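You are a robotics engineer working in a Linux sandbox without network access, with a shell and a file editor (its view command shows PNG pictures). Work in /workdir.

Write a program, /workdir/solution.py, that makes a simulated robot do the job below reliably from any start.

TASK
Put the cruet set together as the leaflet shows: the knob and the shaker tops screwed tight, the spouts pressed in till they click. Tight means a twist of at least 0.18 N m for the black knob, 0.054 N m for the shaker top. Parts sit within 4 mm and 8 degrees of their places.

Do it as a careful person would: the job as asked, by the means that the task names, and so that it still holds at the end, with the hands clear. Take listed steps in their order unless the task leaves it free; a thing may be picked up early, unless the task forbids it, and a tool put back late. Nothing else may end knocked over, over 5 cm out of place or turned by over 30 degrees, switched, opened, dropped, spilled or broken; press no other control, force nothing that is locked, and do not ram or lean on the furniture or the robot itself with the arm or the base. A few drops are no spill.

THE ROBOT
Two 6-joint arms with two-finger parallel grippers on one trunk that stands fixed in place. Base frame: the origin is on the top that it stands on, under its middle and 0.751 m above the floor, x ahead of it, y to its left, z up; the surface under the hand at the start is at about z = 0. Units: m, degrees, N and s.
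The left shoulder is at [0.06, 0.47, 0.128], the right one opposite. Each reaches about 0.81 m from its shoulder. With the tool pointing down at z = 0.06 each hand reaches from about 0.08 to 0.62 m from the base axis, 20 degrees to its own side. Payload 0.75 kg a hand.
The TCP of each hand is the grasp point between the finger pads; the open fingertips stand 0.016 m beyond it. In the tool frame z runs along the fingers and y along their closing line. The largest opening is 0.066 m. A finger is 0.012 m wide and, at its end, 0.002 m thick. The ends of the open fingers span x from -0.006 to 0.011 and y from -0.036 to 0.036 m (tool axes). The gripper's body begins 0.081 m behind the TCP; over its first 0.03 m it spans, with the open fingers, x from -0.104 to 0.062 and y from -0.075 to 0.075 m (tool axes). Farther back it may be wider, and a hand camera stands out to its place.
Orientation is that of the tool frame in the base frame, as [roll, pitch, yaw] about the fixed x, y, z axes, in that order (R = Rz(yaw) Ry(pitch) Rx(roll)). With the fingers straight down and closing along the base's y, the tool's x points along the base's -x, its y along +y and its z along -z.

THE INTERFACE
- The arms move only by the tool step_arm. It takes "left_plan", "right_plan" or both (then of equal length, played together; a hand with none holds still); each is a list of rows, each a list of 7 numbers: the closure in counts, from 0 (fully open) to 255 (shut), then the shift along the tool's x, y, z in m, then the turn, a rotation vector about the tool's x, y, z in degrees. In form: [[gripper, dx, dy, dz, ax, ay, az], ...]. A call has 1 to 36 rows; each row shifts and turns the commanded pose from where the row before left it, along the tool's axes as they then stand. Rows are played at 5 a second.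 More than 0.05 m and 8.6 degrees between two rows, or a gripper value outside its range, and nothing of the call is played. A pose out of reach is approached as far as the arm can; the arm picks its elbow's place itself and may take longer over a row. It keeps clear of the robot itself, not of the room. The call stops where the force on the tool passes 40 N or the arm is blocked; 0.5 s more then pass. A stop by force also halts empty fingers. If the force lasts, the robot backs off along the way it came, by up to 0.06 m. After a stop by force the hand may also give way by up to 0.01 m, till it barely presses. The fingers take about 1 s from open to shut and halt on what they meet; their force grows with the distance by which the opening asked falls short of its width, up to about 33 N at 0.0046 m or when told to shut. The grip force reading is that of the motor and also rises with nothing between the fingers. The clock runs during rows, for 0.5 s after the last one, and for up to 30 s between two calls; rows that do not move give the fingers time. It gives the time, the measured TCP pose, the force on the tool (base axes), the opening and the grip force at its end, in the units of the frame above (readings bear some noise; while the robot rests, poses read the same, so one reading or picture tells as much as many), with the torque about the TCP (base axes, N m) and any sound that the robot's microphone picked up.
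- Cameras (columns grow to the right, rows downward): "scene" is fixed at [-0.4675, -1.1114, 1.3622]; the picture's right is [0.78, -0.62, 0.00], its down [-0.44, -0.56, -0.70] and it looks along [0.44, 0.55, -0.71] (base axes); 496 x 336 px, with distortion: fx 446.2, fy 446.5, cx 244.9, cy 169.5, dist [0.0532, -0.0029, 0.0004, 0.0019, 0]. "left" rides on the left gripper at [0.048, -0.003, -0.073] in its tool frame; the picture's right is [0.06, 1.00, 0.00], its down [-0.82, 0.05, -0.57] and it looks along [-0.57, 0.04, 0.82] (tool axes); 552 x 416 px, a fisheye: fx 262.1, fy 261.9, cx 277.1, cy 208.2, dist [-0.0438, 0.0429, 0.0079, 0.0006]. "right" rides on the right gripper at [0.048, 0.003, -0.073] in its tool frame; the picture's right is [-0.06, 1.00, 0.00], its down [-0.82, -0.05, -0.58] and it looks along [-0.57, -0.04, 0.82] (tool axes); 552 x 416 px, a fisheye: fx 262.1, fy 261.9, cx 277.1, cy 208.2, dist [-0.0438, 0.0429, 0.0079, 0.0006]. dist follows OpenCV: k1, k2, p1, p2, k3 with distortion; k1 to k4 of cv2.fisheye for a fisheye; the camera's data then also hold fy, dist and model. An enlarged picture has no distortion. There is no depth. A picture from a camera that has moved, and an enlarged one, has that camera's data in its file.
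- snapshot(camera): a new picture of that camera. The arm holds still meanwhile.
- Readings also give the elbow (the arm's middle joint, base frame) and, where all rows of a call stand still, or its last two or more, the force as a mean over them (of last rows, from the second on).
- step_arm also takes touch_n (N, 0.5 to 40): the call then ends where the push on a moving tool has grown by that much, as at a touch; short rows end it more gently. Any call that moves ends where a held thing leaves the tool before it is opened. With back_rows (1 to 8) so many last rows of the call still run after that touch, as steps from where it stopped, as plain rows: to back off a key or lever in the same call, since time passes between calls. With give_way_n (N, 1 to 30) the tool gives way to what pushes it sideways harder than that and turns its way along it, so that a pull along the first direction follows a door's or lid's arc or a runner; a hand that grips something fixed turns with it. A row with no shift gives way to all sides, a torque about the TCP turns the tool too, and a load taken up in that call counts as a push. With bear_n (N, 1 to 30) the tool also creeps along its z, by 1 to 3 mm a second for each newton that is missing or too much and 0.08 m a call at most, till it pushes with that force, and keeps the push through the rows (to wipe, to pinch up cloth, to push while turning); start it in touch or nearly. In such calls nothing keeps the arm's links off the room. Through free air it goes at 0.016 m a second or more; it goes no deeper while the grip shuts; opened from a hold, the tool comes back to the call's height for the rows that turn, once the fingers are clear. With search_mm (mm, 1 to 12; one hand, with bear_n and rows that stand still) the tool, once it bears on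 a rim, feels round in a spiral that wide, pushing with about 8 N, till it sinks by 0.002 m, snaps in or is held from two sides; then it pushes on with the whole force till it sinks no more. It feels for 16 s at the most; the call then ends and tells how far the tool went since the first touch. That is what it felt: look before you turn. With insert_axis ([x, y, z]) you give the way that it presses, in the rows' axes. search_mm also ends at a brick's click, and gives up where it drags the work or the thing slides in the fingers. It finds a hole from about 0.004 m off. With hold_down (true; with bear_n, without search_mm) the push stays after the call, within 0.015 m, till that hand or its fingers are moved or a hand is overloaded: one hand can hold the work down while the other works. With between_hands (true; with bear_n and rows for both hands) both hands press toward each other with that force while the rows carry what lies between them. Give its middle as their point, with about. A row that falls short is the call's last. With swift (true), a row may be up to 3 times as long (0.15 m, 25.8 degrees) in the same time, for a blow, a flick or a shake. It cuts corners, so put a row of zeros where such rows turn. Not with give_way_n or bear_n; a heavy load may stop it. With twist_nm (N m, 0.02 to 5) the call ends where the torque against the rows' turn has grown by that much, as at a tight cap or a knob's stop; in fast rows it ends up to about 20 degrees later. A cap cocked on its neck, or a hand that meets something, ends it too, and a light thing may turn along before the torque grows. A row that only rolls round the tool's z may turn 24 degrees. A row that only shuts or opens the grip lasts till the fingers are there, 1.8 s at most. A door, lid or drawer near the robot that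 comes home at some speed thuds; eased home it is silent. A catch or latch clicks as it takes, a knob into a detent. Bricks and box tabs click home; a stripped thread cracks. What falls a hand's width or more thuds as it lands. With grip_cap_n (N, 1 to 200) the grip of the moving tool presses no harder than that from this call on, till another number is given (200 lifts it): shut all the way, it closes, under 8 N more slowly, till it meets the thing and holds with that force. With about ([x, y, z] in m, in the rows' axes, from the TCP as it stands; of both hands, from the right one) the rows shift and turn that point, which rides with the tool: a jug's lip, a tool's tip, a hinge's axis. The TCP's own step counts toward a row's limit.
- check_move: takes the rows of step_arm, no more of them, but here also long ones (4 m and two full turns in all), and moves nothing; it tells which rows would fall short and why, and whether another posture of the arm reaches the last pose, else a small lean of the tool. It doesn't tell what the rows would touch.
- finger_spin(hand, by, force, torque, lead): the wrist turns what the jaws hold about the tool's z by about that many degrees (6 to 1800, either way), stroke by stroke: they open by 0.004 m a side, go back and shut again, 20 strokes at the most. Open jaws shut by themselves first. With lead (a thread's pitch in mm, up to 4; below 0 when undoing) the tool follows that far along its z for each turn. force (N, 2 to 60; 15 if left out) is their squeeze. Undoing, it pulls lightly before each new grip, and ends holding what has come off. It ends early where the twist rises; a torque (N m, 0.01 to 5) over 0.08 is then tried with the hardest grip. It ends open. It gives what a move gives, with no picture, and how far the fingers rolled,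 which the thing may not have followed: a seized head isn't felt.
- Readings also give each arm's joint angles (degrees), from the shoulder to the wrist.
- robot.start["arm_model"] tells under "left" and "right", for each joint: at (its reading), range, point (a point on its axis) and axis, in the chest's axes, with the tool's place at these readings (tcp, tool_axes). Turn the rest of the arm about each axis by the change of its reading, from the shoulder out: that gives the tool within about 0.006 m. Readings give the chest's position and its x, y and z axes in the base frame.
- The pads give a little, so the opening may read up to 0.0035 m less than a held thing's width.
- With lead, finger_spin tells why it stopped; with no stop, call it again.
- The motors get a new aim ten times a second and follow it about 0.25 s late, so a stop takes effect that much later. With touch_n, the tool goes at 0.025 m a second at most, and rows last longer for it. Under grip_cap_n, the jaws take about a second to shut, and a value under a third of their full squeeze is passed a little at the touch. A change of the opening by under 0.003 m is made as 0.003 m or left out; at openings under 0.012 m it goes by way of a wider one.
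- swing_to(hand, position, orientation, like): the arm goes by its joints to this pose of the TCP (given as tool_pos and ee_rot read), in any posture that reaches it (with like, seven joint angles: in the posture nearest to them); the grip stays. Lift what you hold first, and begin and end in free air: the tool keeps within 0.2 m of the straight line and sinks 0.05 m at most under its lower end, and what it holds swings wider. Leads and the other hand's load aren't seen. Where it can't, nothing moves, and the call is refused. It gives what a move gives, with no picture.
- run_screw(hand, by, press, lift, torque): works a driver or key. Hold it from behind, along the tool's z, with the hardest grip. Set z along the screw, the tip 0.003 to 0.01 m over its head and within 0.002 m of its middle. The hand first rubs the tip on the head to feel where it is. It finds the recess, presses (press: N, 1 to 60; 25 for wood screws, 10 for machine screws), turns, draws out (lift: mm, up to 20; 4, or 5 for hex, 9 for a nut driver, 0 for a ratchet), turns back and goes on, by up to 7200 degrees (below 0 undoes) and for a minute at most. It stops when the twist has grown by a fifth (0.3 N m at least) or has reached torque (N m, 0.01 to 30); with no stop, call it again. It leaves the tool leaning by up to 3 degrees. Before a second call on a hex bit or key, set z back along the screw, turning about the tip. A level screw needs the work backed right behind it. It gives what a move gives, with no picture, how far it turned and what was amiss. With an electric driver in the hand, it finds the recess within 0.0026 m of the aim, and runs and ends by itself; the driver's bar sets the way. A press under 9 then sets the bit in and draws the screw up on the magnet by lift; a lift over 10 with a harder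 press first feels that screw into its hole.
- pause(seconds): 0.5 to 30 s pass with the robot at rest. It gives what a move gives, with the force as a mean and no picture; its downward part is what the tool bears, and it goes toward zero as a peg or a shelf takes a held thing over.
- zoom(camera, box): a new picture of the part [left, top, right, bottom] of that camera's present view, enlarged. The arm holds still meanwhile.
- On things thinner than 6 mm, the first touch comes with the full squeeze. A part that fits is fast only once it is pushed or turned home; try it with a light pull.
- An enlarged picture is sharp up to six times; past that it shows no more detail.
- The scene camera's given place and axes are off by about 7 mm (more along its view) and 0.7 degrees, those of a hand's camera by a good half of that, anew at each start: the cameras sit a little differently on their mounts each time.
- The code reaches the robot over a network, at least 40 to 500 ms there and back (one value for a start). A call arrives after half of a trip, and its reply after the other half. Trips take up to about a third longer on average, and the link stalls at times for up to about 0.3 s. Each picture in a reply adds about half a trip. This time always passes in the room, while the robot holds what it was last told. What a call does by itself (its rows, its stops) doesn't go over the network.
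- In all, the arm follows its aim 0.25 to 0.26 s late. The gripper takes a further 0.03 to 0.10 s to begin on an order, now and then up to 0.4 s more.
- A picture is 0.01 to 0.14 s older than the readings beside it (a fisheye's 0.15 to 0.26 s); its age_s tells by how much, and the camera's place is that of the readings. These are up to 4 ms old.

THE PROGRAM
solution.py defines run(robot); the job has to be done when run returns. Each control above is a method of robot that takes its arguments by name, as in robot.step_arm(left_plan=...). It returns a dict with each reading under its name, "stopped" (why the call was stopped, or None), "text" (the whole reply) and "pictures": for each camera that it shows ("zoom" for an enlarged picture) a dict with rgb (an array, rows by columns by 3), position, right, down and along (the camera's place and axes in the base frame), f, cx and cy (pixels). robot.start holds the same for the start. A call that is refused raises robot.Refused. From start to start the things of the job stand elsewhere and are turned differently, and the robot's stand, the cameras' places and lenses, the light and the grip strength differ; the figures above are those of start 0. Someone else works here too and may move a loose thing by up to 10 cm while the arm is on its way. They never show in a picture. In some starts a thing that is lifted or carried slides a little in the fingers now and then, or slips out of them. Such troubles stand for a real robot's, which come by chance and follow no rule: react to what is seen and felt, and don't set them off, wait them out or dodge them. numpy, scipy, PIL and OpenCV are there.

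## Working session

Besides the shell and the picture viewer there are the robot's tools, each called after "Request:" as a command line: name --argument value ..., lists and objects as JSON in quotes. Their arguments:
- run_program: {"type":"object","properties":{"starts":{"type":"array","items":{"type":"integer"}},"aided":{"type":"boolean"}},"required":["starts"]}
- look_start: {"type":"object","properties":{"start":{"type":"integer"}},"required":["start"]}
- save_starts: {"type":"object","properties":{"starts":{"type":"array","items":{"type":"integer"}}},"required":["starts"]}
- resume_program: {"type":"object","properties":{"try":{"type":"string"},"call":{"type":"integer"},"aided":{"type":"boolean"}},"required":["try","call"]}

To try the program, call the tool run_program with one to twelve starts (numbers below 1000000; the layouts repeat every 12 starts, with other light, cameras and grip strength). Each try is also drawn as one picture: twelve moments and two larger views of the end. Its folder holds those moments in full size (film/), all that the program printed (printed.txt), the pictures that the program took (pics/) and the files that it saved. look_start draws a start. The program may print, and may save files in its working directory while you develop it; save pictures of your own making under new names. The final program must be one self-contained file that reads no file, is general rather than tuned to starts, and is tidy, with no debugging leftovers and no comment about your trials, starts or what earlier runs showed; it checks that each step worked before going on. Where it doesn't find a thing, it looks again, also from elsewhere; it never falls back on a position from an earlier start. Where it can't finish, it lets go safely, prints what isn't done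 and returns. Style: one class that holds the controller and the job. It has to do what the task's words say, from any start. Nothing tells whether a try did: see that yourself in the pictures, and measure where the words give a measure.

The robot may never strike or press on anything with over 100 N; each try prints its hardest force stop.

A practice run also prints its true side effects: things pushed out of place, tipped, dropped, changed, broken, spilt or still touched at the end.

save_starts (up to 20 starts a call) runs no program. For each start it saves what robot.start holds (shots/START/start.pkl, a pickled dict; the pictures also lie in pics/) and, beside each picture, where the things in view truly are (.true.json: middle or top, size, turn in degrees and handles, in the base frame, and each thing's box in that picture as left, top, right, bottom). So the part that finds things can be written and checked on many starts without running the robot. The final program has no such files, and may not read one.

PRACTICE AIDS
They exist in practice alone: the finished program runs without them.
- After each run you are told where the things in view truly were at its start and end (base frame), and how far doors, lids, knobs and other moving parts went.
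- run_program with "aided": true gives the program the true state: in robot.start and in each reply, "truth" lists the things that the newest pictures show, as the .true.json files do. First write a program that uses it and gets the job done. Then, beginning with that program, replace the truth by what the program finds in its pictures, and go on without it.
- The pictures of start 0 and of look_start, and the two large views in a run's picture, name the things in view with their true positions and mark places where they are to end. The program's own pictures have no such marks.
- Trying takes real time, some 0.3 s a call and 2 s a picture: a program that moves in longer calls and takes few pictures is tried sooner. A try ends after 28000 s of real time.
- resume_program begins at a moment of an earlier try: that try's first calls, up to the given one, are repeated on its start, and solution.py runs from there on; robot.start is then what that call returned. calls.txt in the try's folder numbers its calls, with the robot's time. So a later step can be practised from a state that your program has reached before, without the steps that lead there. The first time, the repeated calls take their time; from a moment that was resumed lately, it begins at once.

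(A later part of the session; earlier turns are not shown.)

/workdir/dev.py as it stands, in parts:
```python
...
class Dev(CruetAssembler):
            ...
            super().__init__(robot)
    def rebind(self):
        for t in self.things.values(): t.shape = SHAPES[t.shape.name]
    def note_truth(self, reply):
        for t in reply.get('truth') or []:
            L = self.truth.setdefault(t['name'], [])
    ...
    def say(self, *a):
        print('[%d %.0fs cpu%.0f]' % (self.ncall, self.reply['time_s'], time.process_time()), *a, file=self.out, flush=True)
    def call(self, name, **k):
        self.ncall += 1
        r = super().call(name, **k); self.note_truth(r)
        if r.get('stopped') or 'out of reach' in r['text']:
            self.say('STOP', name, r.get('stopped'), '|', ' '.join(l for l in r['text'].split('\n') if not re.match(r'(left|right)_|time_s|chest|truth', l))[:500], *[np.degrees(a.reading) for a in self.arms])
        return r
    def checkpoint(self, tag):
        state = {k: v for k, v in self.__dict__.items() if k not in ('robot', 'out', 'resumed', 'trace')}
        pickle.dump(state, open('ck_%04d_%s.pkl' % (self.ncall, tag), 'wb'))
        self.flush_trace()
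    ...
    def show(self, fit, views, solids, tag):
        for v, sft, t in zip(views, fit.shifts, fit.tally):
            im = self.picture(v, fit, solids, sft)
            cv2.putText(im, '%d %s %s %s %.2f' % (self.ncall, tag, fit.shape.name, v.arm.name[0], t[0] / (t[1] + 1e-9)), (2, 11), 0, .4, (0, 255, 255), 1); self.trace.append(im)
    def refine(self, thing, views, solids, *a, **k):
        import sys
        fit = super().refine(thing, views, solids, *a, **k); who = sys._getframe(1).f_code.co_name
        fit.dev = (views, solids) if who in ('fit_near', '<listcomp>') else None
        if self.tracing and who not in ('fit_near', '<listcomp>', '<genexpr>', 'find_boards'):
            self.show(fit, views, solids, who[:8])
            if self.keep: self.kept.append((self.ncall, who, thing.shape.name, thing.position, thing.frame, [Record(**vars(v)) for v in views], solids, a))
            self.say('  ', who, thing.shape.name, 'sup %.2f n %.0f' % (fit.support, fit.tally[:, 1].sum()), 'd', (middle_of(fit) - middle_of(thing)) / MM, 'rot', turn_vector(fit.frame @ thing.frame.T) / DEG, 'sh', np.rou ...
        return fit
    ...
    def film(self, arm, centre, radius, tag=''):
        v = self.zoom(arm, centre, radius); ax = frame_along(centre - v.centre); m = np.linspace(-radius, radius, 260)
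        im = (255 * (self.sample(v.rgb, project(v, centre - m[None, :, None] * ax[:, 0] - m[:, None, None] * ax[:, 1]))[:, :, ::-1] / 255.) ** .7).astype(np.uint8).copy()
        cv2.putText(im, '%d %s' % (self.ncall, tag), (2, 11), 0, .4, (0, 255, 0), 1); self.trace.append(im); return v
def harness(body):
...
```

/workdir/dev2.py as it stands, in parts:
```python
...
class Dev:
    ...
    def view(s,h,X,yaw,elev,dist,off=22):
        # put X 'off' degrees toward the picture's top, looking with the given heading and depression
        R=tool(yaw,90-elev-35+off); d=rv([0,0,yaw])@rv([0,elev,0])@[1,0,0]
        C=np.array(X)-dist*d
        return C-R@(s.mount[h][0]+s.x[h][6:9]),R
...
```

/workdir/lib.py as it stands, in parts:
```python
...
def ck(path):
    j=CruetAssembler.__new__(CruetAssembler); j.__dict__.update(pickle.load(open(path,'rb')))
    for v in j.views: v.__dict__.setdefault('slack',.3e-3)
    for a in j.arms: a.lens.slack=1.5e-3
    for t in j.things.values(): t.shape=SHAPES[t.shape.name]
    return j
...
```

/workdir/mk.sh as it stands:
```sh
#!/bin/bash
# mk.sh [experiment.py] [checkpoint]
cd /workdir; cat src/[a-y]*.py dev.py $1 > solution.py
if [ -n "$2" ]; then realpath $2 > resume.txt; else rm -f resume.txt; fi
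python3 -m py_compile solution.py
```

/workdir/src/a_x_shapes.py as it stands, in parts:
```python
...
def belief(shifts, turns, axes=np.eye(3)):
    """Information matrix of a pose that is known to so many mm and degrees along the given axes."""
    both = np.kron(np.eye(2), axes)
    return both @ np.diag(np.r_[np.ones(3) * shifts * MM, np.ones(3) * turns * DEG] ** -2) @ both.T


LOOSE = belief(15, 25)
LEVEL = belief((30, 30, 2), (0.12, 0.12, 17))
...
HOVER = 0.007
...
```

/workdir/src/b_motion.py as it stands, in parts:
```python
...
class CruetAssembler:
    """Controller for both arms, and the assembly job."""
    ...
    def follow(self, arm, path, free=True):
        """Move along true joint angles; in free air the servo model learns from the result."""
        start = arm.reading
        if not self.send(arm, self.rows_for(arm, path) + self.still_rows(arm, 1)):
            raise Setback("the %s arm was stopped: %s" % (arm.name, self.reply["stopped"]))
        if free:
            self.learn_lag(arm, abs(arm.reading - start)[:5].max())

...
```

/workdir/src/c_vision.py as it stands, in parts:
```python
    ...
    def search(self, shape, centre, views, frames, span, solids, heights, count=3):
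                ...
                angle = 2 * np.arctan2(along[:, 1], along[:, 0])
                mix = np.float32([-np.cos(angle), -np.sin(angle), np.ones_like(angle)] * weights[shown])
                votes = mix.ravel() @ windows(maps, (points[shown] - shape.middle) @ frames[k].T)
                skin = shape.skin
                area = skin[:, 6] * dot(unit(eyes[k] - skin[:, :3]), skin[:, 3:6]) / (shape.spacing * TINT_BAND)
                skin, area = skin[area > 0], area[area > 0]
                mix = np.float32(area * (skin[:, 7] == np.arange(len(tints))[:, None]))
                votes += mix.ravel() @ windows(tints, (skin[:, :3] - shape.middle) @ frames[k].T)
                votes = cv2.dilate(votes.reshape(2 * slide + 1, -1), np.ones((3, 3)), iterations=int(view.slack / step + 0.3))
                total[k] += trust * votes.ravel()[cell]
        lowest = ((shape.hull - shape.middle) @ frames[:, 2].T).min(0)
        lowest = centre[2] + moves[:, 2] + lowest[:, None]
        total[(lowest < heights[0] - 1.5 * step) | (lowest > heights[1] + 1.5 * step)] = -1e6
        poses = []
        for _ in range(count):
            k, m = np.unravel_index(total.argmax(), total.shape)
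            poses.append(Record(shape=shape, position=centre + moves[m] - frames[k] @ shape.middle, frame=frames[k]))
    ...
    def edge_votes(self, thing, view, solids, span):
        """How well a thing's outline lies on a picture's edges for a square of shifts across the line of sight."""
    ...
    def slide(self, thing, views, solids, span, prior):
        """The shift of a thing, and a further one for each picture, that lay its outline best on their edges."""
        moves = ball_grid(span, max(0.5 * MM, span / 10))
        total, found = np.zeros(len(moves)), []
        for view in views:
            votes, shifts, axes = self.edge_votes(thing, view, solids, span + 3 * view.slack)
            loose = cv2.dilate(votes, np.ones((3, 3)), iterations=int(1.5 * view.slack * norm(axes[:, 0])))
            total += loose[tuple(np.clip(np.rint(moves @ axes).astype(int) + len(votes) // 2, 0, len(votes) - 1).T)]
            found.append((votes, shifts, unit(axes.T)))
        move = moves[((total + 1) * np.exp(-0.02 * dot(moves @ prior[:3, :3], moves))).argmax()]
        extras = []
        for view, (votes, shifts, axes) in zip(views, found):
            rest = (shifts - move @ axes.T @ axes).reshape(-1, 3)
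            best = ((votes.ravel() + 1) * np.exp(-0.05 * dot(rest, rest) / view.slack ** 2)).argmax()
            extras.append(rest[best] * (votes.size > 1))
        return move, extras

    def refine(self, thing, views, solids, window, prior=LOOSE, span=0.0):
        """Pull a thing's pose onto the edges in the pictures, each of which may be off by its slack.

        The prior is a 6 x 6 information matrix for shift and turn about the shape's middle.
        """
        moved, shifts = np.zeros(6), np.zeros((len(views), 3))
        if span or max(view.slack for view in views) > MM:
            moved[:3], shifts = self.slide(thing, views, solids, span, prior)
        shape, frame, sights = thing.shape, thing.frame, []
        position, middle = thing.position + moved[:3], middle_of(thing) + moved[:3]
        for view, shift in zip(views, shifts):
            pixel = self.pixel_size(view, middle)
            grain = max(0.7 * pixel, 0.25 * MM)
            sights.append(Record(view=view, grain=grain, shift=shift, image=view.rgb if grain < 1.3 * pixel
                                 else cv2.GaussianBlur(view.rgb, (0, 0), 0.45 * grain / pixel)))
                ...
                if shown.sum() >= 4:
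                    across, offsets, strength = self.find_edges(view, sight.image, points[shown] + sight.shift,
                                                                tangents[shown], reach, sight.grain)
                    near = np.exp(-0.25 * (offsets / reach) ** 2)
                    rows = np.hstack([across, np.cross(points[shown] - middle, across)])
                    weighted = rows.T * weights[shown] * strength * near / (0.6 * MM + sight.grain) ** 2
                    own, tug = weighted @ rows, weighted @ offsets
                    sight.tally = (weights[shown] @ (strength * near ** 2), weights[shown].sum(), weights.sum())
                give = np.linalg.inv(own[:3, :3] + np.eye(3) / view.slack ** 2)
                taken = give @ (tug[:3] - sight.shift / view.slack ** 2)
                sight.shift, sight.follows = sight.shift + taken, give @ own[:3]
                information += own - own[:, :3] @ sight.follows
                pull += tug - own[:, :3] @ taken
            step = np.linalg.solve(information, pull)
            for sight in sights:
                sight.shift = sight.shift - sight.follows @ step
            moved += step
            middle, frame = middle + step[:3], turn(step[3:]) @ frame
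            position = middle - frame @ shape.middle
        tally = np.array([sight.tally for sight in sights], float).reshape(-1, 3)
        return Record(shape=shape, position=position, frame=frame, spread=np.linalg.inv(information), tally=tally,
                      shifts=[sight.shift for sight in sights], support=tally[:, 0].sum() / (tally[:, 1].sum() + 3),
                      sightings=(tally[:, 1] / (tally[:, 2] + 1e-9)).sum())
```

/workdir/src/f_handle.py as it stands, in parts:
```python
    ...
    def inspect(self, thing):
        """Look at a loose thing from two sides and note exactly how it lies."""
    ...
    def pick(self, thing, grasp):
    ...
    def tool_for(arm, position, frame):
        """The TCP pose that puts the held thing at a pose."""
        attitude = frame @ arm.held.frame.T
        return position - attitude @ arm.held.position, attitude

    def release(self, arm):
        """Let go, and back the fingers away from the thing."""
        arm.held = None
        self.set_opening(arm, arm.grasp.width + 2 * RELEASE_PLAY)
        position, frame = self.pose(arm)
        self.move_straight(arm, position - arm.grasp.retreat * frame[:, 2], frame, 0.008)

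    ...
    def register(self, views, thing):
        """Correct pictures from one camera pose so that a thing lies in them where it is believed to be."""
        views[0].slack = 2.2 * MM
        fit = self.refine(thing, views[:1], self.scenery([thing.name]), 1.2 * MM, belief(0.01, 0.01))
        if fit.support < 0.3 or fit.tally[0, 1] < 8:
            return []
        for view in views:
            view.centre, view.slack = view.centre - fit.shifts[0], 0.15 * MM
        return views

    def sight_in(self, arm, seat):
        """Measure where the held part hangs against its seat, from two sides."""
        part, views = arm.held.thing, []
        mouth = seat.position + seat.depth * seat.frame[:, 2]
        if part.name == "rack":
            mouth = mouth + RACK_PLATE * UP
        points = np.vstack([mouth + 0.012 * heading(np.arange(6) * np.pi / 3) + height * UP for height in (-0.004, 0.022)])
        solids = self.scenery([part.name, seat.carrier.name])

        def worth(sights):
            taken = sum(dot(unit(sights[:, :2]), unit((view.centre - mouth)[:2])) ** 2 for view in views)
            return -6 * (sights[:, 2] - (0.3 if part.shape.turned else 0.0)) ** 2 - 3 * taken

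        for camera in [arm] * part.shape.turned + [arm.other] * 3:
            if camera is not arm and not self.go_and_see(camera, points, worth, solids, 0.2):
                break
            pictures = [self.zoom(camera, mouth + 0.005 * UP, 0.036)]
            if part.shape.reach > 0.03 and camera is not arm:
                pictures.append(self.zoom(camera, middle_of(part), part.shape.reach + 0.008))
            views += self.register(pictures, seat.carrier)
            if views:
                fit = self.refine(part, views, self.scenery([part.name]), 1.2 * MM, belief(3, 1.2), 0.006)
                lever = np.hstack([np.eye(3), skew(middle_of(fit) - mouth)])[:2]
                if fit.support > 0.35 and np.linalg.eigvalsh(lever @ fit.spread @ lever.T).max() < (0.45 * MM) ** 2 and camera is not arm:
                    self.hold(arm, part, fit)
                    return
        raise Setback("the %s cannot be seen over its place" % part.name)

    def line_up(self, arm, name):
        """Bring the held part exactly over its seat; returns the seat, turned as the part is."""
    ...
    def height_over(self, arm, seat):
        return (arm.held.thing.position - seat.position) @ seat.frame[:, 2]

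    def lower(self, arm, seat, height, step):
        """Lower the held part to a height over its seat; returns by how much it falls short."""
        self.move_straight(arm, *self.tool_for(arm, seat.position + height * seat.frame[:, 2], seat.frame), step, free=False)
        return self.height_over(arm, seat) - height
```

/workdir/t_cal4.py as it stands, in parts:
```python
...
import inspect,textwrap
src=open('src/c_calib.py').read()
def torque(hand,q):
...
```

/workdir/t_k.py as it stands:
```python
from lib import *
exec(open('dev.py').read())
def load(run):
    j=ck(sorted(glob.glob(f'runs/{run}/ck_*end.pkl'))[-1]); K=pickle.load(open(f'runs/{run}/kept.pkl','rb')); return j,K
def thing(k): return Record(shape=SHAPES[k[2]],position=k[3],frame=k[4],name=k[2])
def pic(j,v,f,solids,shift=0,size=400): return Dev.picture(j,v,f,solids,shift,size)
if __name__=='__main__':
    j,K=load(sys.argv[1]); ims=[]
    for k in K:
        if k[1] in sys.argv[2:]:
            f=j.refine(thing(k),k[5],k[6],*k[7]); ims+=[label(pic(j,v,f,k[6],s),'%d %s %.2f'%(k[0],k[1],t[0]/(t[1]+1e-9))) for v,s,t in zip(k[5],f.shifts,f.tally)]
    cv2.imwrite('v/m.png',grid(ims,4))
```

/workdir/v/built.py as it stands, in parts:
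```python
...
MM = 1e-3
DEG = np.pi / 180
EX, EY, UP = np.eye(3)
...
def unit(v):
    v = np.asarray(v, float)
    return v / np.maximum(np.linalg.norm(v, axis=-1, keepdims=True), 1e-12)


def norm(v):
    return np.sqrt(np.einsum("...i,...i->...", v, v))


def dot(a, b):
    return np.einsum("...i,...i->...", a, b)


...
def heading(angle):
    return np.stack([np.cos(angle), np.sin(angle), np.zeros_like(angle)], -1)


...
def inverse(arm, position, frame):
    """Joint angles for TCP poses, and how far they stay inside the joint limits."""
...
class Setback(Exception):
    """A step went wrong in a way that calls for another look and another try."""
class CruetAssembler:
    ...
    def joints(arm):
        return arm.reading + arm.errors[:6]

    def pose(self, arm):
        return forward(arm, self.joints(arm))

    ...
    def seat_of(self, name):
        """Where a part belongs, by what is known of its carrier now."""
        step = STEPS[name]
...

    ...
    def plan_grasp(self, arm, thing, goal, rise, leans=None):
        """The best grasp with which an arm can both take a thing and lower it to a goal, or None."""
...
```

View /workdir/runs/018_start0/trace0.jpg

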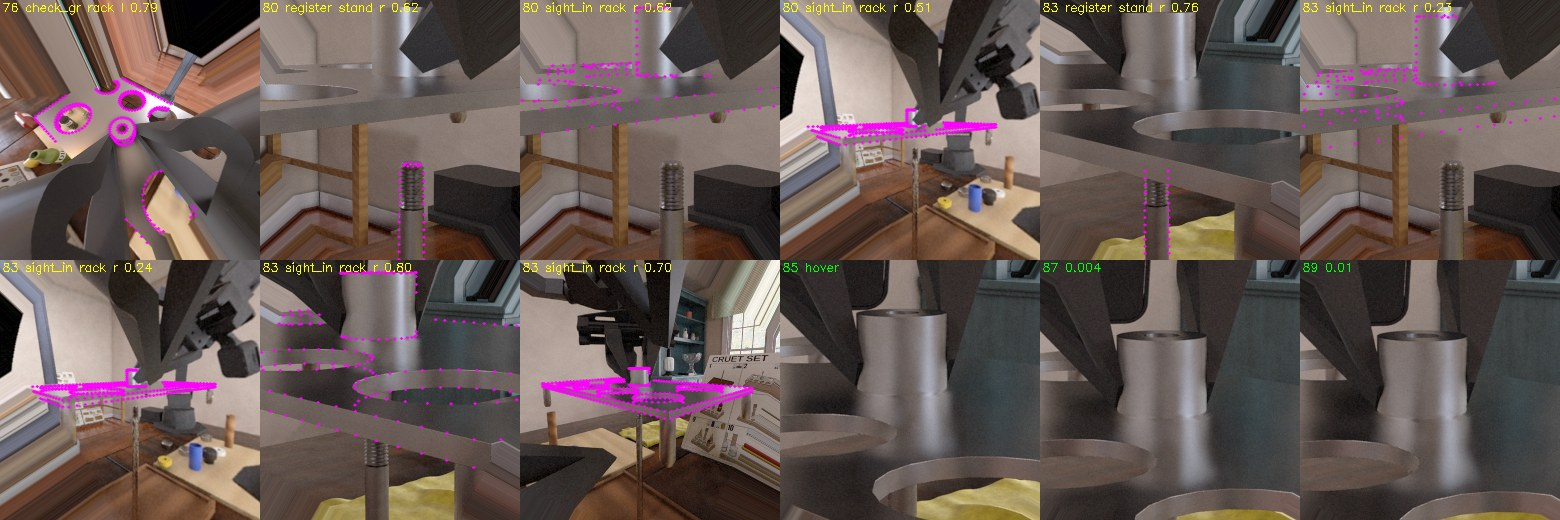

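```bash
cd /workdir; python3 - <<'E'
import re
p='src/c_vision.py'; s=open(p).read()
s=s.replace("iterations=int(view.slack / step + 0.3))","iterations=int(slack_of(view) / step + 0.3))")
old=s[s.index("            votes, shifts, axes = self.edge_votes(thing"):s.index("    def refine(self")]
new='''            votes, shifts, axes = self.edge_votes(thing, view, solids, span + 3 * slack_of(view))
            across = unit(axes.T)
            firmness = across.T @ np.linalg.inv(across @ view.slack @ across.T) @ across
            loose = cv2.dilate(votes, np.uint8(dot(shifts @ firmness, shifts) < 2.5))
            total += loose[tuple(np.clip(np.rint(moves @ axes).astype(int) + len(votes) // 2, 0, len(votes) - 1).T)]
            found.append((votes.ravel(), shifts.reshape(-1, 3), across.T @ across, firmness))
        move = moves[((total + 1) * np.exp(-0.02 * dot(moves @ prior[:3, :3], moves))).argmax()]
        extras = []
        for votes, shifts, flatten, firmness in found:
            rest = shifts - move @ flatten
            extras.append(rest[((votes + 1) * np.exp(-0.05 * dot(rest @ firmness, rest))).argmax()] * (votes.size > 1))
        return move, extras

'''
s=s.replace(old,new)
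s=s.replace("if span or max(view.slack for view in views) > MM:","if span or max(map(slack_of, views)) > MM:")
s=s.replace('''                give = np.linalg.inv(own[:3, :3] + np.eye(3) / view.slack ** 2)
                taken = give @ (tug[:3] - sight.shift / view.slack ** 2)
                sight.shift, sight.follows = sight.shift + taken, give @ own[:3]
''','''                firmness = np.linalg.inv(view.slack)
                sight.slack = np.linalg.inv(own[:3, :3] + firmness)
                taken = sight.slack @ (tug[:3] - firmness @ sight.shift)
                sight.shift, sight.follows = sight.shift + taken, sight.slack @ own[:3]
''')
s=s.replace("shifts=[sight.shift for sight in sights], support","shifts=[(sight.shift, sight.slack) for sight in sights], support")
open(p,'w').write(s)
p='src/a_x_shapes.py'; s=open(p).read()
s=s.replace('''LOOSE = belief(15''','''def scatter(size):
    """Covariance of a place that is known to so many mm."""
    return np.eye(3) * (size * MM) ** 2


def slack_of(view):
    """How far a picture's camera may be from where it is believed to be."""
    return np.sqrt(np.linalg.eigvalsh(view.slack)[-1])


LOOSE = belief(15''')
open(p,'w').write(s)
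for p in ('src/b_motion.py','src/c_calib.py','src/f_handle.py'):
    s=open(p).read()
    s=re.sub(r'slack( ?)=( ?)([0-9.]+) \* MM',r'slack\1=\2scatter(\3)',s)
    s=s.replace("view.centre, view.slack = view.centre - fit.shifts[0], 0.15 * MM","view.centre, view.slack = view.centre - fit.shifts[0][0], fit.shifts[0][1] + scatter(0.1)")
    open(p,'w').write(s)
p='dev.py'; s=open(p).read()
s=s.replace("for v, sft, t in zip(views, fit.shifts, fit.tally)","for v, (sft, _), t in zip(views, fit.shifts, fit.tally)").replace("norm(np.array(fit.shifts))","norm(np.array([u[0] for u in fit.shifts]))")
s=s.replace("    def rebind(self):\n","    def rebind(self):\n        for v in self.views: v.slack = scatter(.3)\n        for a in self.arms: a.lens.slack = scatter(1.5)\n")
open(p,'w').write(s)
p='lib.py'; s=open(p).read()
s=s.replace("v.__dict__.setdefault('slack',.3e-3)","v.slack=scatter(.3)").replace("a.lens.slack=1.5e-3","a.lens.slack=scatter(1.5)")
open(p,'w').write(s)
p='t_k.py'; s=open(p).read()
s=s.replace("for v,s,t in zip","for v,(s,_),t in zip")
open(p,'w').write(s)
E
cat >> src/f_handle.py <<'E'

    def circle(self, arm, seat, height, radius):
        """Rub the held part once round a small circle while aiming at a height over its seat."""
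        position, frame = self.tool_for(arm, seat.position + height * seat.frame[:, 2], seat.frame)
        around = heading(self.random.uniform(0, 2 * np.pi) + np.arange(10) * np.pi / 4) * radius
        self.follow(arm, inverse(arm, np.vstack([position + around, position]), np.array([frame] * 11))[0], free=False)
        return self.height_over(arm, seat) - height
E
cat >> dev.py <<'E'
def logged_circle(self, arm, seat, height, radius):
    r = CruetAssembler.circle(self, arm, seat, height, radius); t = arm.held.thing
    self.say('  circle %.1f at %.1f short %.1f' % (radius / MM, height / MM, r / MM), 'off', ((t.position - seat.position) @ self.things['stand'].frame)[:2] / MM, 'F', self.reply[arm.name + '_ft_force']); return r
Dev.circle = logged_circle
E
cat > x3.py <<'E'
def body(d):
    L, R = d.arms
    for n in ('rack', 'stem', 'collar'):
        t = d.things[n]
        if not L.held:
            d.inspect(t); seat = d.seat_of(n)
            d.pick(t, d.plan_grasp(L, t, seat, seat.depth + HOVER)); d.checkpoint(n + '_held')
        seat = d.line_up(L, n)
        c = seat.position + seat.depth * UP + (n == 'rack') * .035 * UP
        d.film(R, c, .035, 'hover')
        short = d.lower(L, seat, seat.depth - .006, .003)
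        for r in (1, 1.8, 2.6, 3.4):
            if short < .002: break
            short = d.circle(L, seat, seat.depth - .006, r * MM)
        d.film(R, c, .035, 'in')
        for h in np.arange(seat.depth - .012, 0, -.015):
            seat.position[:2] += .5 * (t.position - seat.position)[:2]
            if d.lower(L, seat, h, .005) > .005: return
        d.lower(L, seat, -.002, .003); d.film(R, seat.position, .1, 'seated')
        d.release(L); t.position, t.frame = seat.position, seat.frame; d.checkpoint(n + '_done')
run = harness(body)
E
./mk.sh x3.py runs/016_start0/ck_0074_rack_held.pkl
```

```text
(no output)
```

Request:
resume_program --try "016_start0" --call 74

```text
start 0: the program ran to its end; ended at 156 s after 15 calls; force stops 0; side effects: cruet gallery is still touched; picture: runs/019_start0/film.png
truly, at the start (base frame, m): cruet stand middle [0.282, 0.007, 0.091], turned -92.0 degrees; holed rack middle [0.376, 0.29, 0.036], turned -90.0 degrees; wooden stem middle [0.274, 0.39, 0.058], turned -90.0 degrees; white collar middle [0.269, 0.325, 0.015], turned -90.0 degrees; oil bottle middle [0.419, -0.165, 0.064], turned 56.0 degrees; vinegar bottle middle [0.437, -0.453, 0.022], turned -177.0 degrees; salt caster middle [0.339, -0.18, 0.044], turned -75.0 degrees; pepper caster middle [0.324, -0.256, 0.044], turned 153.0 degrees; sugar caster middle [0.12, -0.344, 0.018], turned -87.0 degrees; mustard pot middle [0.49, -0.246, 0.018], turned -88.0 degrees; blue liner middle [0.257, 0.211, 0.037], turned 113.0 degrees; mustard lid middle [0.205, 0.168, 0.018], turned -93.0 degrees; mustard dipper middle [0.219, -0.34, 0.05], turned -90.0 degrees; black knob middle [0.269, 0.26, 0.027], turned -90.0 degrees; pouring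 spout middle [0.285, -0.339, 0.022], turned -114.0 degrees; pouring spout middle [0.251, -0.241, 0.022], turned 102.0 degrees
truly, at the end (base frame, m): cruet stand middle [0.256, 0.009, 0.091], turned -90.0 degrees; holed rack middle [0.257, 0.008, 0.165], turned -89.0 degrees; wooden stem middle [0.274, 0.39, 0.058], turned -90.0 degrees; white collar middle [0.269, 0.325, 0.015], turned -90.0 degrees; oil bottle middle [0.419, -0.165, 0.064], turned 56.0 degrees; vinegar bottle middle [0.437, -0.453, 0.022], turned -177.0 degrees; salt caster middle [0.339, -0.18, 0.044], turned -75.0 degrees; pepper caster middle [0.324, -0.256, 0.044], turned 153.0 degrees; sugar caster middle [0.12, -0.344, 0.018], turned -87.0 degrees; mustard pot middle [0.49, -0.246, 0.018], turned -88.0 degrees; blue liner middle [0.257, 0.211, 0.037], turned 113.0 degrees; mustard lid middle [0.205, 0.168, 0.018], turned -93.0 degrees; black knob middle [0.269, 0.26, 0.027], turned -90.0 degrees; pouring spout middle [0.285, -0.339, 0.022], turned -114.0 degrees; pouring spout middle [0.251, -0.241, 0.022], turned 102.0 degrees; shaker top middle [0.209, 0.39, 0.019], turned -90.0 degrees
```

```bash
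cd /workdir; cat runs/019_start0/out.txt
```

```text
[76 136s cpu1]    check_grip rack sup 0.78 n 225 d [-0.23  0.04 -0.25] rot [0.07 0.09 0.02] sh [0.1] sd [0.36 0.39 0.42]
[80 142s cpu1]    register stand sup 0.60 n 39 d [ 0.  0. -0.] rot [-0.  0.  0.] sh [1.8] sd [0.01 0.01 0.01]
[80 142s cpu1]    sight_in rack sup 0.57 n 464 d [ 0.4  -1.61  0.99] rot [-0.41 -0.37  0.07] sh [1.4 0.6] sd [1.28 1.15 0.4 ]
[83 149s cpu1]    register stand sup 0.65 n 27 d [-0.  0. -0.] rot [-0. -0.  0.] sh [2.1] sd [0.01 0.01 0.01]
[83 149s cpu1]    sight_in rack sup 0.67 n 1051 d [-0.07 -1.17  0.9 ] rot [-0.35 -0.32 -0.18] sh [1.4 0.5 1.7 1.6] sd [0.27 0.26 0.32]
[84 151s cpu1]   steer 1 [0.02 0.11 0.58]
[86 153s cpu1]   lower to 134.0 short -0.2 off [-0.05  0.38] F [-0.2, -0.8, -0.7]
[88 154s cpu1]   lower to 128.0 short 0.7 off [0.51 0.37] F [0.0, -0.4, -1.6]
[89 156s cpu1]   lower to 113.0 short 12.5 off [ 0.23 -1.72] F [-1.5, 8.1, 13.8]
```

```bash
cd /workdir; cat >> src/f_handle.py <<'E'

    def feed(self, arm, seat, goal):
        """Lower the held part to a height over its seat in short steps, and rub it round where it catches."""
        part = arm.held.thing
        while (height := self.height_over(arm, seat)) > goal + 2 * MM:
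            stride = 0.009 if height > seat.depth - 0.02 else 0.014
            caught = self.lower(arm, seat, max(height - stride, goal - 2.5 * MM), 0.004) > 2.2 * MM
            height, radii = self.height_over(arm, seat), iter((1.0, 1.6, 2.2, 2.8, 3.4, 4.0))
            while caught and height > goal + 2 * MM:
                radius = next(radii, None)
                if radius is None:
                    raise Setback("the %s does not go into its place" % part.name)
                self.circle(arm, seat, height - 4.5 * MM, radius * MM)
                caught = self.height_over(arm, seat) > max(height - 2.2 * MM, goal + 2 * MM)
            if height < seat.depth - 2 * MM:
                offset = part.position - seat.position
                seat.position += 0.5 * (offset - seat.frame[:, 2] * (offset @ seat.frame[:, 2]))
E
cat > x3.py <<'E'
def body(d):
    L, R = d.arms
    for n in ('rack', 'stem', 'collar'):
        t = d.things[n]
        if not L.held:
            d.inspect(t); seat = d.seat_of(n)
            d.pick(t, d.plan_grasp(L, t, seat, seat.depth + HOVER)); d.checkpoint(n + '_held')
        seat = d.line_up(L, n)
        d.feed(L, seat, 0); d.film(R, seat.position, .1, 'seated')
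        d.release(L); seat = d.seat_of(n); t.position, t.frame = seat.position, seat.frame; d.checkpoint(n + '_done')
    t = d.things['knob']; d.inspect(t); seat = d.seat_of('knob')
    d.pick(t, d.plan_grasp(L, t, seat, seat.depth + HOVER, [0])); d.checkpoint('knob_held')
    d.seat = d.line_up(L, 'knob'); d.film(R, d.seat.position + .015 * UP, .03, 'hover')
run = harness(body)
E
./mk.sh x3.py runs/016_start0/ck_0074_rack_held.pkl
```

```text
(no output)
```

Request:
resume_program --try "016_start0" --call 74

```text
start 0: the program ran to its end; ended at 331 s after 122 calls; force stops 0; side effects: cruet knob is still touched; picture: runs/020_start0/film.png
truly, at the start (base frame, m): cruet stand middle [0.282, 0.007, 0.091], turned -92.0 degrees; holed rack middle [0.376, 0.29, 0.036], turned -90.0 degrees; wooden stem middle [0.274, 0.39, 0.058], turned -90.0 degrees; white collar middle [0.269, 0.325, 0.015], turned -90.0 degrees; oil bottle middle [0.419, -0.165, 0.064], turned 56.0 degrees; vinegar bottle middle [0.437, -0.453, 0.022], turned -177.0 degrees; salt caster middle [0.339, -0.18, 0.044], turned -75.0 degrees; pepper caster middle [0.324, -0.256, 0.044], turned 153.0 degrees; sugar caster middle [0.12, -0.344, 0.018], turned -87.0 degrees; mustard pot middle [0.49, -0.246, 0.018], turned -88.0 degrees; blue liner middle [0.257, 0.211, 0.037], turned 113.0 degrees; mustard lid middle [0.205, 0.168, 0.018], turned -93.0 degrees; mustard dipper middle [0.219, -0.34, 0.05], turned -90.0 degrees; black knob middle [0.269, 0.26, 0.027], turned -90.0 degrees; pouring spout middle [0.285, -0.339, 0.022], turned -114.0 degrees; pouring spout middle [0.251, -0.241, 0.022], turned 102.0 degrees
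truly, at the end (base frame, m): cruet stand middle [0.257, 0.007, 0.091], turned -90.0 degrees; holed rack middle [0.257, 0.006, 0.04], turned -90.0 degrees; wooden stem middle [0.269, 0.006, 0.114], turned 159.0 degrees; white collar middle [0.27, 0.006, 0.166], turned -74.0 degrees; oil bottle middle [0.419, -0.165, 0.064], turned 56.0 degrees; vinegar bottle middle [0.437, -0.453, 0.022], turned -177.0 degrees; salt caster middle [0.339, -0.18, 0.044], turned -75.0 degrees; pepper caster middle [0.324, -0.256, 0.044], turned 153.0 degrees; sugar caster middle [0.12, -0.344, 0.018], turned -87.0 degrees; mustard pot middle [0.49, -0.246, 0.018], turned -88.0 degrees; blue liner middle [0.257, 0.211, 0.037], turned 114.0 degrees; mustard lid middle [0.205, 0.168, 0.018], turned -93.0 degrees; mustard dipper middle [0.219, -0.34, 0.05], turned -90.0 degrees; black knob middle [0.268, 0.008, 0.209], turned -113.0 degrees; pouring spout middle [0.285, -0.339, 0.022], turned -114.0 degrees; pouring spout middle [0.251, -0.241, 0.022], turned 102.0 degrees
```

```bash
cd /workdir; cat runs/020_start0/out.txt
```

```text
[76 136s cpu1]    check_grip rack sup 0.78 n 225 d [-0.23  0.04 -0.25] rot [0.07 0.09 0.02] sh [0.1] sd [0.36 0.39 0.42]
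[80 142s cpu1]    register stand sup 0.58 n 39 d [ 0.  0. -0.] rot [-0.  0.  0.] sh [1.8] sd [0.01 0.01 0.01]
[80 142s cpu1]    sight_in rack sup 0.57 n 464 d [ 0.15 -1.56  0.98] rot [-0.4  -0.37  0.18] sh [1.1 0.4] sd [1.27 1.15 0.4 ]
[83 149s cpu1]    register stand sup 0.67 n 27 d [-0.  0. -0.] rot [-0. -0.  0.] sh [2.2] sd [0.01 0.01 0.01]
[83 149s cpu1]    sight_in rack sup 0.67 n 1049 d [-0.1  -1.27  0.93] rot [-0.35 -0.31 -0.15] sh [1.1 0.4 1.7 1.6] sd [0.27 0.26 0.32]
[84 151s cpu1]   steer 1 [-0.06  0.09  0.21]
[85 152s cpu1]   lower to 135.2 short -0.4 off [ 0.26 -0.04] F [-0.2, -0.8, -0.7]
[86 154s cpu1]   lower to 125.9 short -0.6 off [0.41 0.44] F [-0.4, 0.1, -1.9]
[87 155s cpu1]   lower to 116.3 short 5.3 off [ 0.24 -1.31] F [-0.9, 4.9, 7.2]
[88 158s cpu1]   circle 1.0 at 117.1 short -0.9 off [-0.01 -0.32] F [-1.6, 1.9, -1.8]
[89 160s cpu1]   lower to 102.2 short 0.6 off [-1.5  -0.13] F [1.3, -1.0, -1.0]
[90 162s cpu1]   lower to 88.8 short 0.6 off [-0.2  -0.56] F [0.7, -0.9, -1.6]
[91 163s cpu1]   lower to 75.4 short 0.5 off [ 0.39 -0.66] F [0.4, 0.1, -0.9]
[92 165s cpu1]   lower to 62.0 short -0.4 off [ 0.35 -0.39] F [-0.2, 1.0, -1.0]
[93 167s cpu1]   lower to 47.5 short -0.2 off [ 0.56 -0.33] F [-0.2, -0.8, -1.8]
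[94 168s cpu1]   lower to 33.3 short -0.2 off [ 0.26 -0.15] F [0.6, -0.2, -1.6]
[95 170s cpu1]   lower to 19.1 short 1.0 off [ 0.43 -0.95] F [0.1, 1.1, -0.7]
[96 172s cpu1]   lower to 6.1 short 1.3 off [ 0.52 -0.64] F [-0.5, 1.2, -1.0]
[97 173s cpu1]   lower to -2.5 short 5.4 off [ 0.05 -0.49] F [-3.5, 7.5, 7.3]
[98 176s cpu1]   circle 1.0 at -1.6 short 4.5 off [ 0.15 -0.52] F [0.5, -0.7, 0.9]
[99 179s cpu1]   circle 1.6 at -1.6 short 1.9 off [-0.16 -0.47] F [2.3, -3.6, -2.3]
[106 189s cpu2]    inspect stem merit 0.62 sup 0.93 tint 0.45 d [-0.03 -0.08 -0.01] tilt 0.3
[106 189s cpu2] pick stem left lean 15 h 49 touch 20 merit 2.95 z [-0.02  0.26 -0.97]
[109 194s cpu2]    pick stem sup 0.84 n 71 d [-0.35 -0.28  0.1 ] rot [0.11 0.01 0.  ] sh [0.] sd [0.33 0.54 0.64]
[111 196s cpu2]   steer 2 [-0.68  0.17 -0.81]
[113 199s cpu2]   steer 2 [ 0.37 -0.03  0.56]
[116 203s cpu2]    check_grip stem sup 0.85 n 74 d [-0.16 -0.12 -0.04] rot [0.2  0.04 0.  ] sh [0.1] sd [0.35 0.53 0.44]
[116 203s cpu2]   width 20.2 force 18.8
[118 208s cpu2]    check_grip stem sup 0.80 n 74 d [ 0.16  0.17 -0.05] rot [ 0.21  0.1  -0.  ] sh [0.1] sd [0.52 0.37 0.44]
[120 210s cpu2]    register stand sup 0.80 n 22 d [ 0. -0.  0.] rot [-0.  0. -0.] sh [1.2] sd [0.01 0.01 0.01]
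[120 210s cpu2]    sight_in stem sup 0.79 n 25 d [-0.53  1.04  0.51] rot [ 0.07 -0.06  0.  ] sh [0.4] sd [1.56 0.62 2.38]
[123 212s cpu2]    register stand sup 0.82 n 49 d [-0.  0. -0.] rot [-0. -0.  0.] sh [1.3] sd [0.01 0.01 0.01]
[123 212s cpu2]    sight_in stem sup 0.92 n 102 d [-1.16  1.24  0.13] rot [-0.02 -0.29 -0.  ] sh [0.5 0.2 0.3] sd [0.29 0.42 0.4 ]
[128 218s cpu2]   steer 5 [-0.11  0.05  0.42]
[129 219s cpu2]   lower to 111.4 short -0.4 off [-0.15 -0.5 ] F [1.6, -5.7, 1.3]
[130 221s cpu2]   lower to 102.0 short 0.4 off [ 0.47 -0.55] F [1.5, -4.6, 1.7]
[131 222s cpu2]   lower to 93.4 short 7.6 off [ 0.13 -0.38] F [0.8, -3.9, 6.0]
[132 225s cpu2]   circle 1.0 at 96.5 short -0.7 off [0.19 0.08] F [-0.9, 3.5, -3.1]
[133 227s cpu2]   lower to 81.8 short -0.2 off [-0.61 -0.38] F [1.6, -5.0, 1.5]
[134 229s cpu2]   lower to 67.6 short 0.0 off [-0.01 -0.03] F [1.9, -3.2, 1.4]
[135 230s cpu2]   lower to 53.6 short -4.0 off [-0.46  0.95] F [-0.3, 2.5, -1.2]
[136 232s cpu2]   lower to 35.6 short -0.6 off [-0.15 -0.42] F [0.7, 0.2, 1.7]
[137 234s cpu2]   lower to 21.1 short -2.8 off [-0.63  0.49] F [1.1, -1.6, 1.0]
[138 235s cpu2]   lower to 4.3 short 1.3 off [ 0.32 -0.5 ] F [0.2, -0.7, 1.3]
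[139 237s cpu2]   lower to -2.5 short 2.4 off [ 0.06 -0.41] F [-0.4, 0.9, 6.4]
[146 248s cpu3]    inspect collar merit 0.83 sup 0.91 tint 0.85 d [-0.04  1.03  0.42] tilt 0.5
[146 248s cpu3] pick collar left lean -15 h 10 touch 6 merit 2.28 z [-0.2  -0.16 -0.97]
[149 252s cpu3]    pick collar sup 0.93 n 55 d [-0.2  -0.11  0.15] rot [0. 0. 0.] sh [0.] sd [0.34 0.34 0.64]
[150 253s cpu3]   steer 1 [ 0.48  0.67 -0.37]
[151 255s cpu3]   steer 1 [-0.02 -0.52  0.43]
[154 258s cpu3]    check_grip collar sup 0.92 n 48 d [-0.47  0.26 -0.22] rot [-0.03 -0.    0.  ] sh [0.2] sd [0.4  0.39 0.69]
[154 258s cpu3]   width 31.1 force 19.5
[156 263s cpu3]    check_grip collar sup 0.91 n 48 d [-0.06  0.02 -0.  ] rot [ 0.   -0.01  0.  ] sh [0.] sd [0.38 0.4  0.69]
[158 264s cpu3]    register stand sup 0.74 n 41 d [0. 0. 0.] rot [ 0. -0. -0.] sh [0.6] sd [0.01 0.01 0.01]
[158 264s cpu3]    sight_in collar sup 0.89 n 48 d [-0.41 -0.1  -0.34] rot [-0.01 -0.01  0.  ] sh [0.1] sd [0.27 1.78 0.88]
[160 270s cpu3]    register stand sup 0.50 n 20 d [-0. -0. -0.] rot [ 0. -0. -0.] sh [0.6] sd [0.01 0.01 0.01]
[160 270s cpu3]    sight_in collar sup 0.87 n 110 d [-0.42  1.12 -0.16] rot [-0.02 -0.21  0.  ] sh [1.2 0.3] sd [0.27 0.34 0.6 ]
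[165 275s cpu3]   steer 5 [-0.15  0.93 -0.51]
[166 277s cpu3]   lower to 15.5 short 1.4 off [ 1.19 -0.49] F [2.0, -4.4, 1.1]
[167 278s cpu3]   lower to 7.9 short 0.4 off [ 0.53 -0.02] F [2.1, -5.3, 0.5]
[168 280s cpu3]   lower to -0.7 short 6.2 off [ 0.29 -0.26] F [1.2, -1.0, 4.8]
[169 283s cpu3]   circle 1.0 at 1.1 short 4.2 off [-0.57  0.9 ] F [-0.1, -0.9, -1.2]
[170 286s cpu3]   circle 1.6 at 1.1 short 0.4 off [ 0.27 -0.43] F [2.7, -4.8, 0.8]
[177 295s cpu4]    inspect knob merit 0.66 sup 0.92 tint 0.66 d [-2.34  1.35 -0.12] tilt 0.4
[177 295s cpu4] pick knob left lean 0 h 16 touch 15 merit 2.87 z [ 0. -0. -1.]
[180 301s cpu4]    pick knob sup 0.78 n 45 d [ 1.46 -0.15 -1.54] rot [ 0.13 -0.07  0.  ] sh [0.1] sd [0.39 0.4  0.63]
[181 303s cpu4]   steer 1 [-0.09  0.14 -0.75]
[182 304s cpu4]   steer 1 [-0.85  0.27 -0.56]
[185 308s cpu4]    check_grip knob sup 0.82 n 46 d [-0.32  0.13 -0.08] rot [ 0.01 -0.07 -0.  ] sh [0.1] sd [0.41 0.43 0.56]
[185 308s cpu4]   width 32.7 force 18.6
[187 312s cpu4]    check_grip knob sup 0.78 n 45 d [-0.5   0.05  0.24] rot [ 0.    0.03 -0.  ] sh [0.1] sd [0.45 0.39 0.57]
[189 314s cpu4]    register stand sup 0.00 n 0 d [0. 0. 0.] rot [0. 0. 0.] sh [0.] sd [0.01 0.01 0.01]
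[191 316s cpu4]    register stand sup 0.65 n 18 d [ 0. -0. -0.] rot [ 0. -0. -0.] sh [0.9] sd [0.01 0.01 0.01]
[191 316s cpu4]    sight_in knob sup 0.67 n 35 d [0.22 2.1  1.05] rot [-0.13  0.01 -0.  ] sh [0.3] sd [2.2  0.78 0.84]
[194 326s cpu5]    register stand sup 0.56 n 16 d [ 0. -0. -0.] rot [-0.  0. -0.] sh [1.2] sd [0.01 0.01 0.01]
[194 326s cpu5]    sight_in knob sup 0.75 n 76 d [-1.91  1.38  1.68] rot [-0.19 -0.03  0.  ] sh [0.7 0.2] sd [0.39 0.38 0.33]
[196 331s cpu5]    register stand sup 0.56 n 16 d [ 0. -0. -0.] rot [ 0.  0. -0.] sh [2.1] sd [0.01 0.01 0.01]
[196 331s cpu5]    sight_in knob sup 0.78 n 109 d [-1.86  1.4   1.7 ] rot [-0.22 -0.11  0.  ] sh [0.7 0.2 0.3] sd [0.29 0.38 0.28]
[196 331s cpu5] Traceback (most recent call last):
  File "solution.py", line 1914, in run
    try: body(d)
         ~~~~^^^
  File "solution.py", line 1935, in body
    d.seat = d.line_up(L, 'knob'); d.film(R, d.seat.position + .015 * UP, .03, 'hover')
             ~~~~~~~~~^^^^^^^^^^^
  File "solution.py", line 1788, in line_up
    self.sight_in(arm, seat)
    ~~~~~~~~~~~~~^^^^^^^^^^^
  File "solution.py", line 1780, in sight_in
    raise Setback("the %s cannot be seen over its place" % part.name)
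<run_path>.Setback: the knob cannot be seen over its place
```

```bash
cd /workdir
sed -i 's/< (0.45 \* MM) \*\* 2 and camera/< (0.65 * MM) ** 2 and camera/' src/f_handle.py
cat >> dev.py <<'E'
def short_text(r): return ' '.join(l for l in r['text'].split('\n') if not re.match(r'(left|right)_|time_s|chest|truth', l))[:400]
def state(d, arm, tag, r=None):
    p, F = d.pose(arm); rp = d.reply
    d.say(tag, 'tcp', p / MM, 'roll %.0f' % (d.joints(arm)[5] / DEG), 'w %.1f' % (arm.opening / MM), 'F', rp[arm.name + '_ft_force'], 'T', rp[arm.name + '_ft_torque'], short_text(r) if r else '')
E
cat > x3.py <<'E'
def body(d):
    L, R = d.arms; t = L.held.thing
    seat = d.seat = d.line_up(L, 'knob'); c = seat.position + .018 * UP; d.film(R, c, .03, 'hover')
    d.lower(L, seat, seat.depth - .004, .002); d.film(R, c, .03, 'down')
    d.circle(L, seat, seat.depth - .005, .001); d.film(R, c, .03, 'circle')
    d.circle(L, seat, seat.depth - .005, .0016); d.film(R, c, .03, 'circle'); state(d, L, 'on')
    d.checkpoint('on')
    for by in (360, 720, 1800, 720):
        r = d.call('finger_spin', hand='left', by=by, force=20, torque=.22, lead=1.5); state(d, L, 'spin', r); d.film(R, c, .03, 'spin %d' % by)
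run = harness(body)
E
./mk.sh x3.py runs/020_start0/ck_0185_knob_held.pkl
```

```text
(no output)
```

Request:
resume_program --try "020_start0" --call 185

```text
start 0: the program ran to its end; ended at 536 s after 24 calls; force stops 0; side effects: none; picture: runs/021_start0/film.png
truly, at the start (base frame, m): cruet stand middle [0.282, 0.007, 0.091], turned -92.0 degrees; holed rack middle [0.376, 0.29, 0.036], turned -90.0 degrees; wooden stem middle [0.274, 0.39, 0.058], turned -90.0 degrees; white collar middle [0.269, 0.325, 0.015], turned -90.0 degrees; oil bottle middle [0.419, -0.165, 0.064], turned 56.0 degrees; vinegar bottle middle [0.437, -0.453, 0.022], turned -177.0 degrees; salt caster middle [0.339, -0.18, 0.044], turned -75.0 degrees; pepper caster middle [0.324, -0.256, 0.044], turned 153.0 degrees; sugar caster middle [0.12, -0.344, 0.018], turned -87.0 degrees; mustard pot middle [0.49, -0.246, 0.018], turned -88.0 degrees; blue liner middle [0.257, 0.211, 0.037], turned 113.0 degrees; mustard lid middle [0.205, 0.168, 0.018], turned -93.0 degrees; mustard dipper middle [0.219, -0.34, 0.05], turned -90.0 degrees; black knob middle [0.269, 0.26, 0.027], turned -90.0 degrees; pouring spout middle [0.285, -0.339, 0.022], turned -114.0 degrees; pouring spout middle [0.251, -0.241, 0.022], turned 102.0 degrees
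truly, at the end (base frame, m): cruet stand middle [0.288, 0.021, 0.091], turned -104.0 degrees; holed rack middle [0.288, 0.02, 0.04], turned -103.0 degrees; wooden stem middle [0.3, 0.018, 0.114], turned 68.0 degrees; white collar middle [0.3, 0.018, 0.166], turned -167.0 degrees; oil bottle middle [0.419, -0.165, 0.064], turned 56.0 degrees; vinegar bottle middle [0.437, -0.453, 0.022], turned -177.0 degrees; salt caster middle [0.339, -0.18, 0.044], turned -75.0 degrees; pepper caster middle [0.324, -0.256, 0.044], turned 153.0 degrees; sugar caster middle [0.12, -0.344, 0.018], turned -87.0 degrees; mustard pot middle [0.49, -0.246, 0.018], turned -88.0 degrees; blue liner middle [0.257, 0.211, 0.037], turned 114.0 degrees; mustard lid middle [0.205, 0.168, 0.018], turned -93.0 degrees; black knob middle [0.3, 0.018, 0.194], turned -171.0 degrees; pouring spout middle [0.285, -0.339, 0.022], turned -114.0 degrees; shaker top middle [0.209, 0.39, 0.019], turned -90.0 degrees; shaker top middle [0.14, 0.273, 0.009], turned 124.0 degrees
```

```bash
cd /workdir; cat runs/021_start0/out.txt
```

```text
[187 312s cpu1]    check_grip knob sup 0.77 n 45 d [-0.37  0.07  0.1 ] rot [ 0.02 -0.   -0.  ] sh [0.1] sd [0.45 0.39 0.57]
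[189 314s cpu1]    register stand sup 0.00 n 0 d [0. 0. 0.] rot [0. 0. 0.] sh [0.] sd [0.01 0.01 0.01]
[191 316s cpu1]    register stand sup 0.66 n 18 d [-0. -0. -0.] rot [ 0. -0. -0.] sh [0.7] sd [0.01 0.01 0.01]
[191 316s cpu1]    sight_in knob sup 0.67 n 38 d [0.82 2.02 0.84] rot [ 0.26  0.17 -0.  ] sh [0.6] sd [2.03 0.72 0.78]
[193 324s cpu1]    register stand sup 0.64 n 16 d [ 0.  0. -0.] rot [-0.  0.  0.] sh [1.4] sd [0.01 0.01 0.01]
[193 324s cpu1]    sight_in knob sup 0.76 n 77 d [-1.61  1.39  1.69] rot [-0.46  0.04 -0.  ] sh [1.1 0.2] sd [0.37 0.38 0.33]
[194 325s cpu1]   steer 1 [-0.45 -0.2   0.35]
[196 327s cpu1]   lower to 7.0 short 1.8 off [ 0.47 -0.1 ] F [2.7, -4.5, 1.0]
[198 330s cpu1]   circle 1.0 at 6.0 short 1.1 off [ 0.06 -0.08] F [-2.1, 3.9, 0.0]
[200 334s cpu1]   circle 1.6 at 6.0 short 1.2 off [-0.04  0.04] F [0.0, 2.9, -0.9]
[201 334s cpu1] on tcp [267.34   6.19 201.21] roll -91 w 32.7 F [0.0, 2.9, -0.9] T [-0.02, 0.01, 0.01] 
[202 394s cpu1] spin tcp [266.97   6.21 157.75] roll 169 w 66.0 F [-1.4, 2.3, -0.9] T [-0.01, -0.04, -0.01] fingers rolled: 359.0 strokes: 4
[204 469s cpu1] spin tcp [282.22  10.08 149.27] roll 172 w 66.0 F [2.6, -4.9, -0.3] T [0.01, 0.02, 0.01] fingers rolled: 92.0 strokes: 3
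[206 521s cpu1] STOP finger_spin the twist at the wrist rose to the torque asked for | fingers rolled: 9.0 strokes: 2 stopped: the twist at the wrist rose to the torque asked for [-64.74  37.76  50.56   3.18  96.19   3.67] [ 31.26  22.58  91.11  69.41  91.08 -54.58]
[206 521s cpu1] spin tcp [288.24  12.07 137.03] roll 1 w 66.0 F [2.4, -3.4, 0.7] T [0.06, 0.08, 0.0] fingers rolled: 9.0 strokes: 2 stopped: the twist at the wrist rose to the torque asked for
[208 536s cpu1] STOP finger_spin the twist at the wrist rose to the torque asked for | fingers rolled: 6.0 strokes: 2 stopped: the twist at the wrist rose to the torque asked for [-63.55  37.57  50.06   2.95  97.06  14.07] [ 31.23  22.57  91.17  69.42  91.06 -54.59]
[208 536s cpu1] spin tcp [296.33  17.82 141.38] roll 12 w 32.4 F [0.2, 1.2, -0.2] T [-0.06, -0.06, -0.04] fingers rolled: 6.0 strokes: 2 stopped: the twist at the wrist rose to the torque asked for
```

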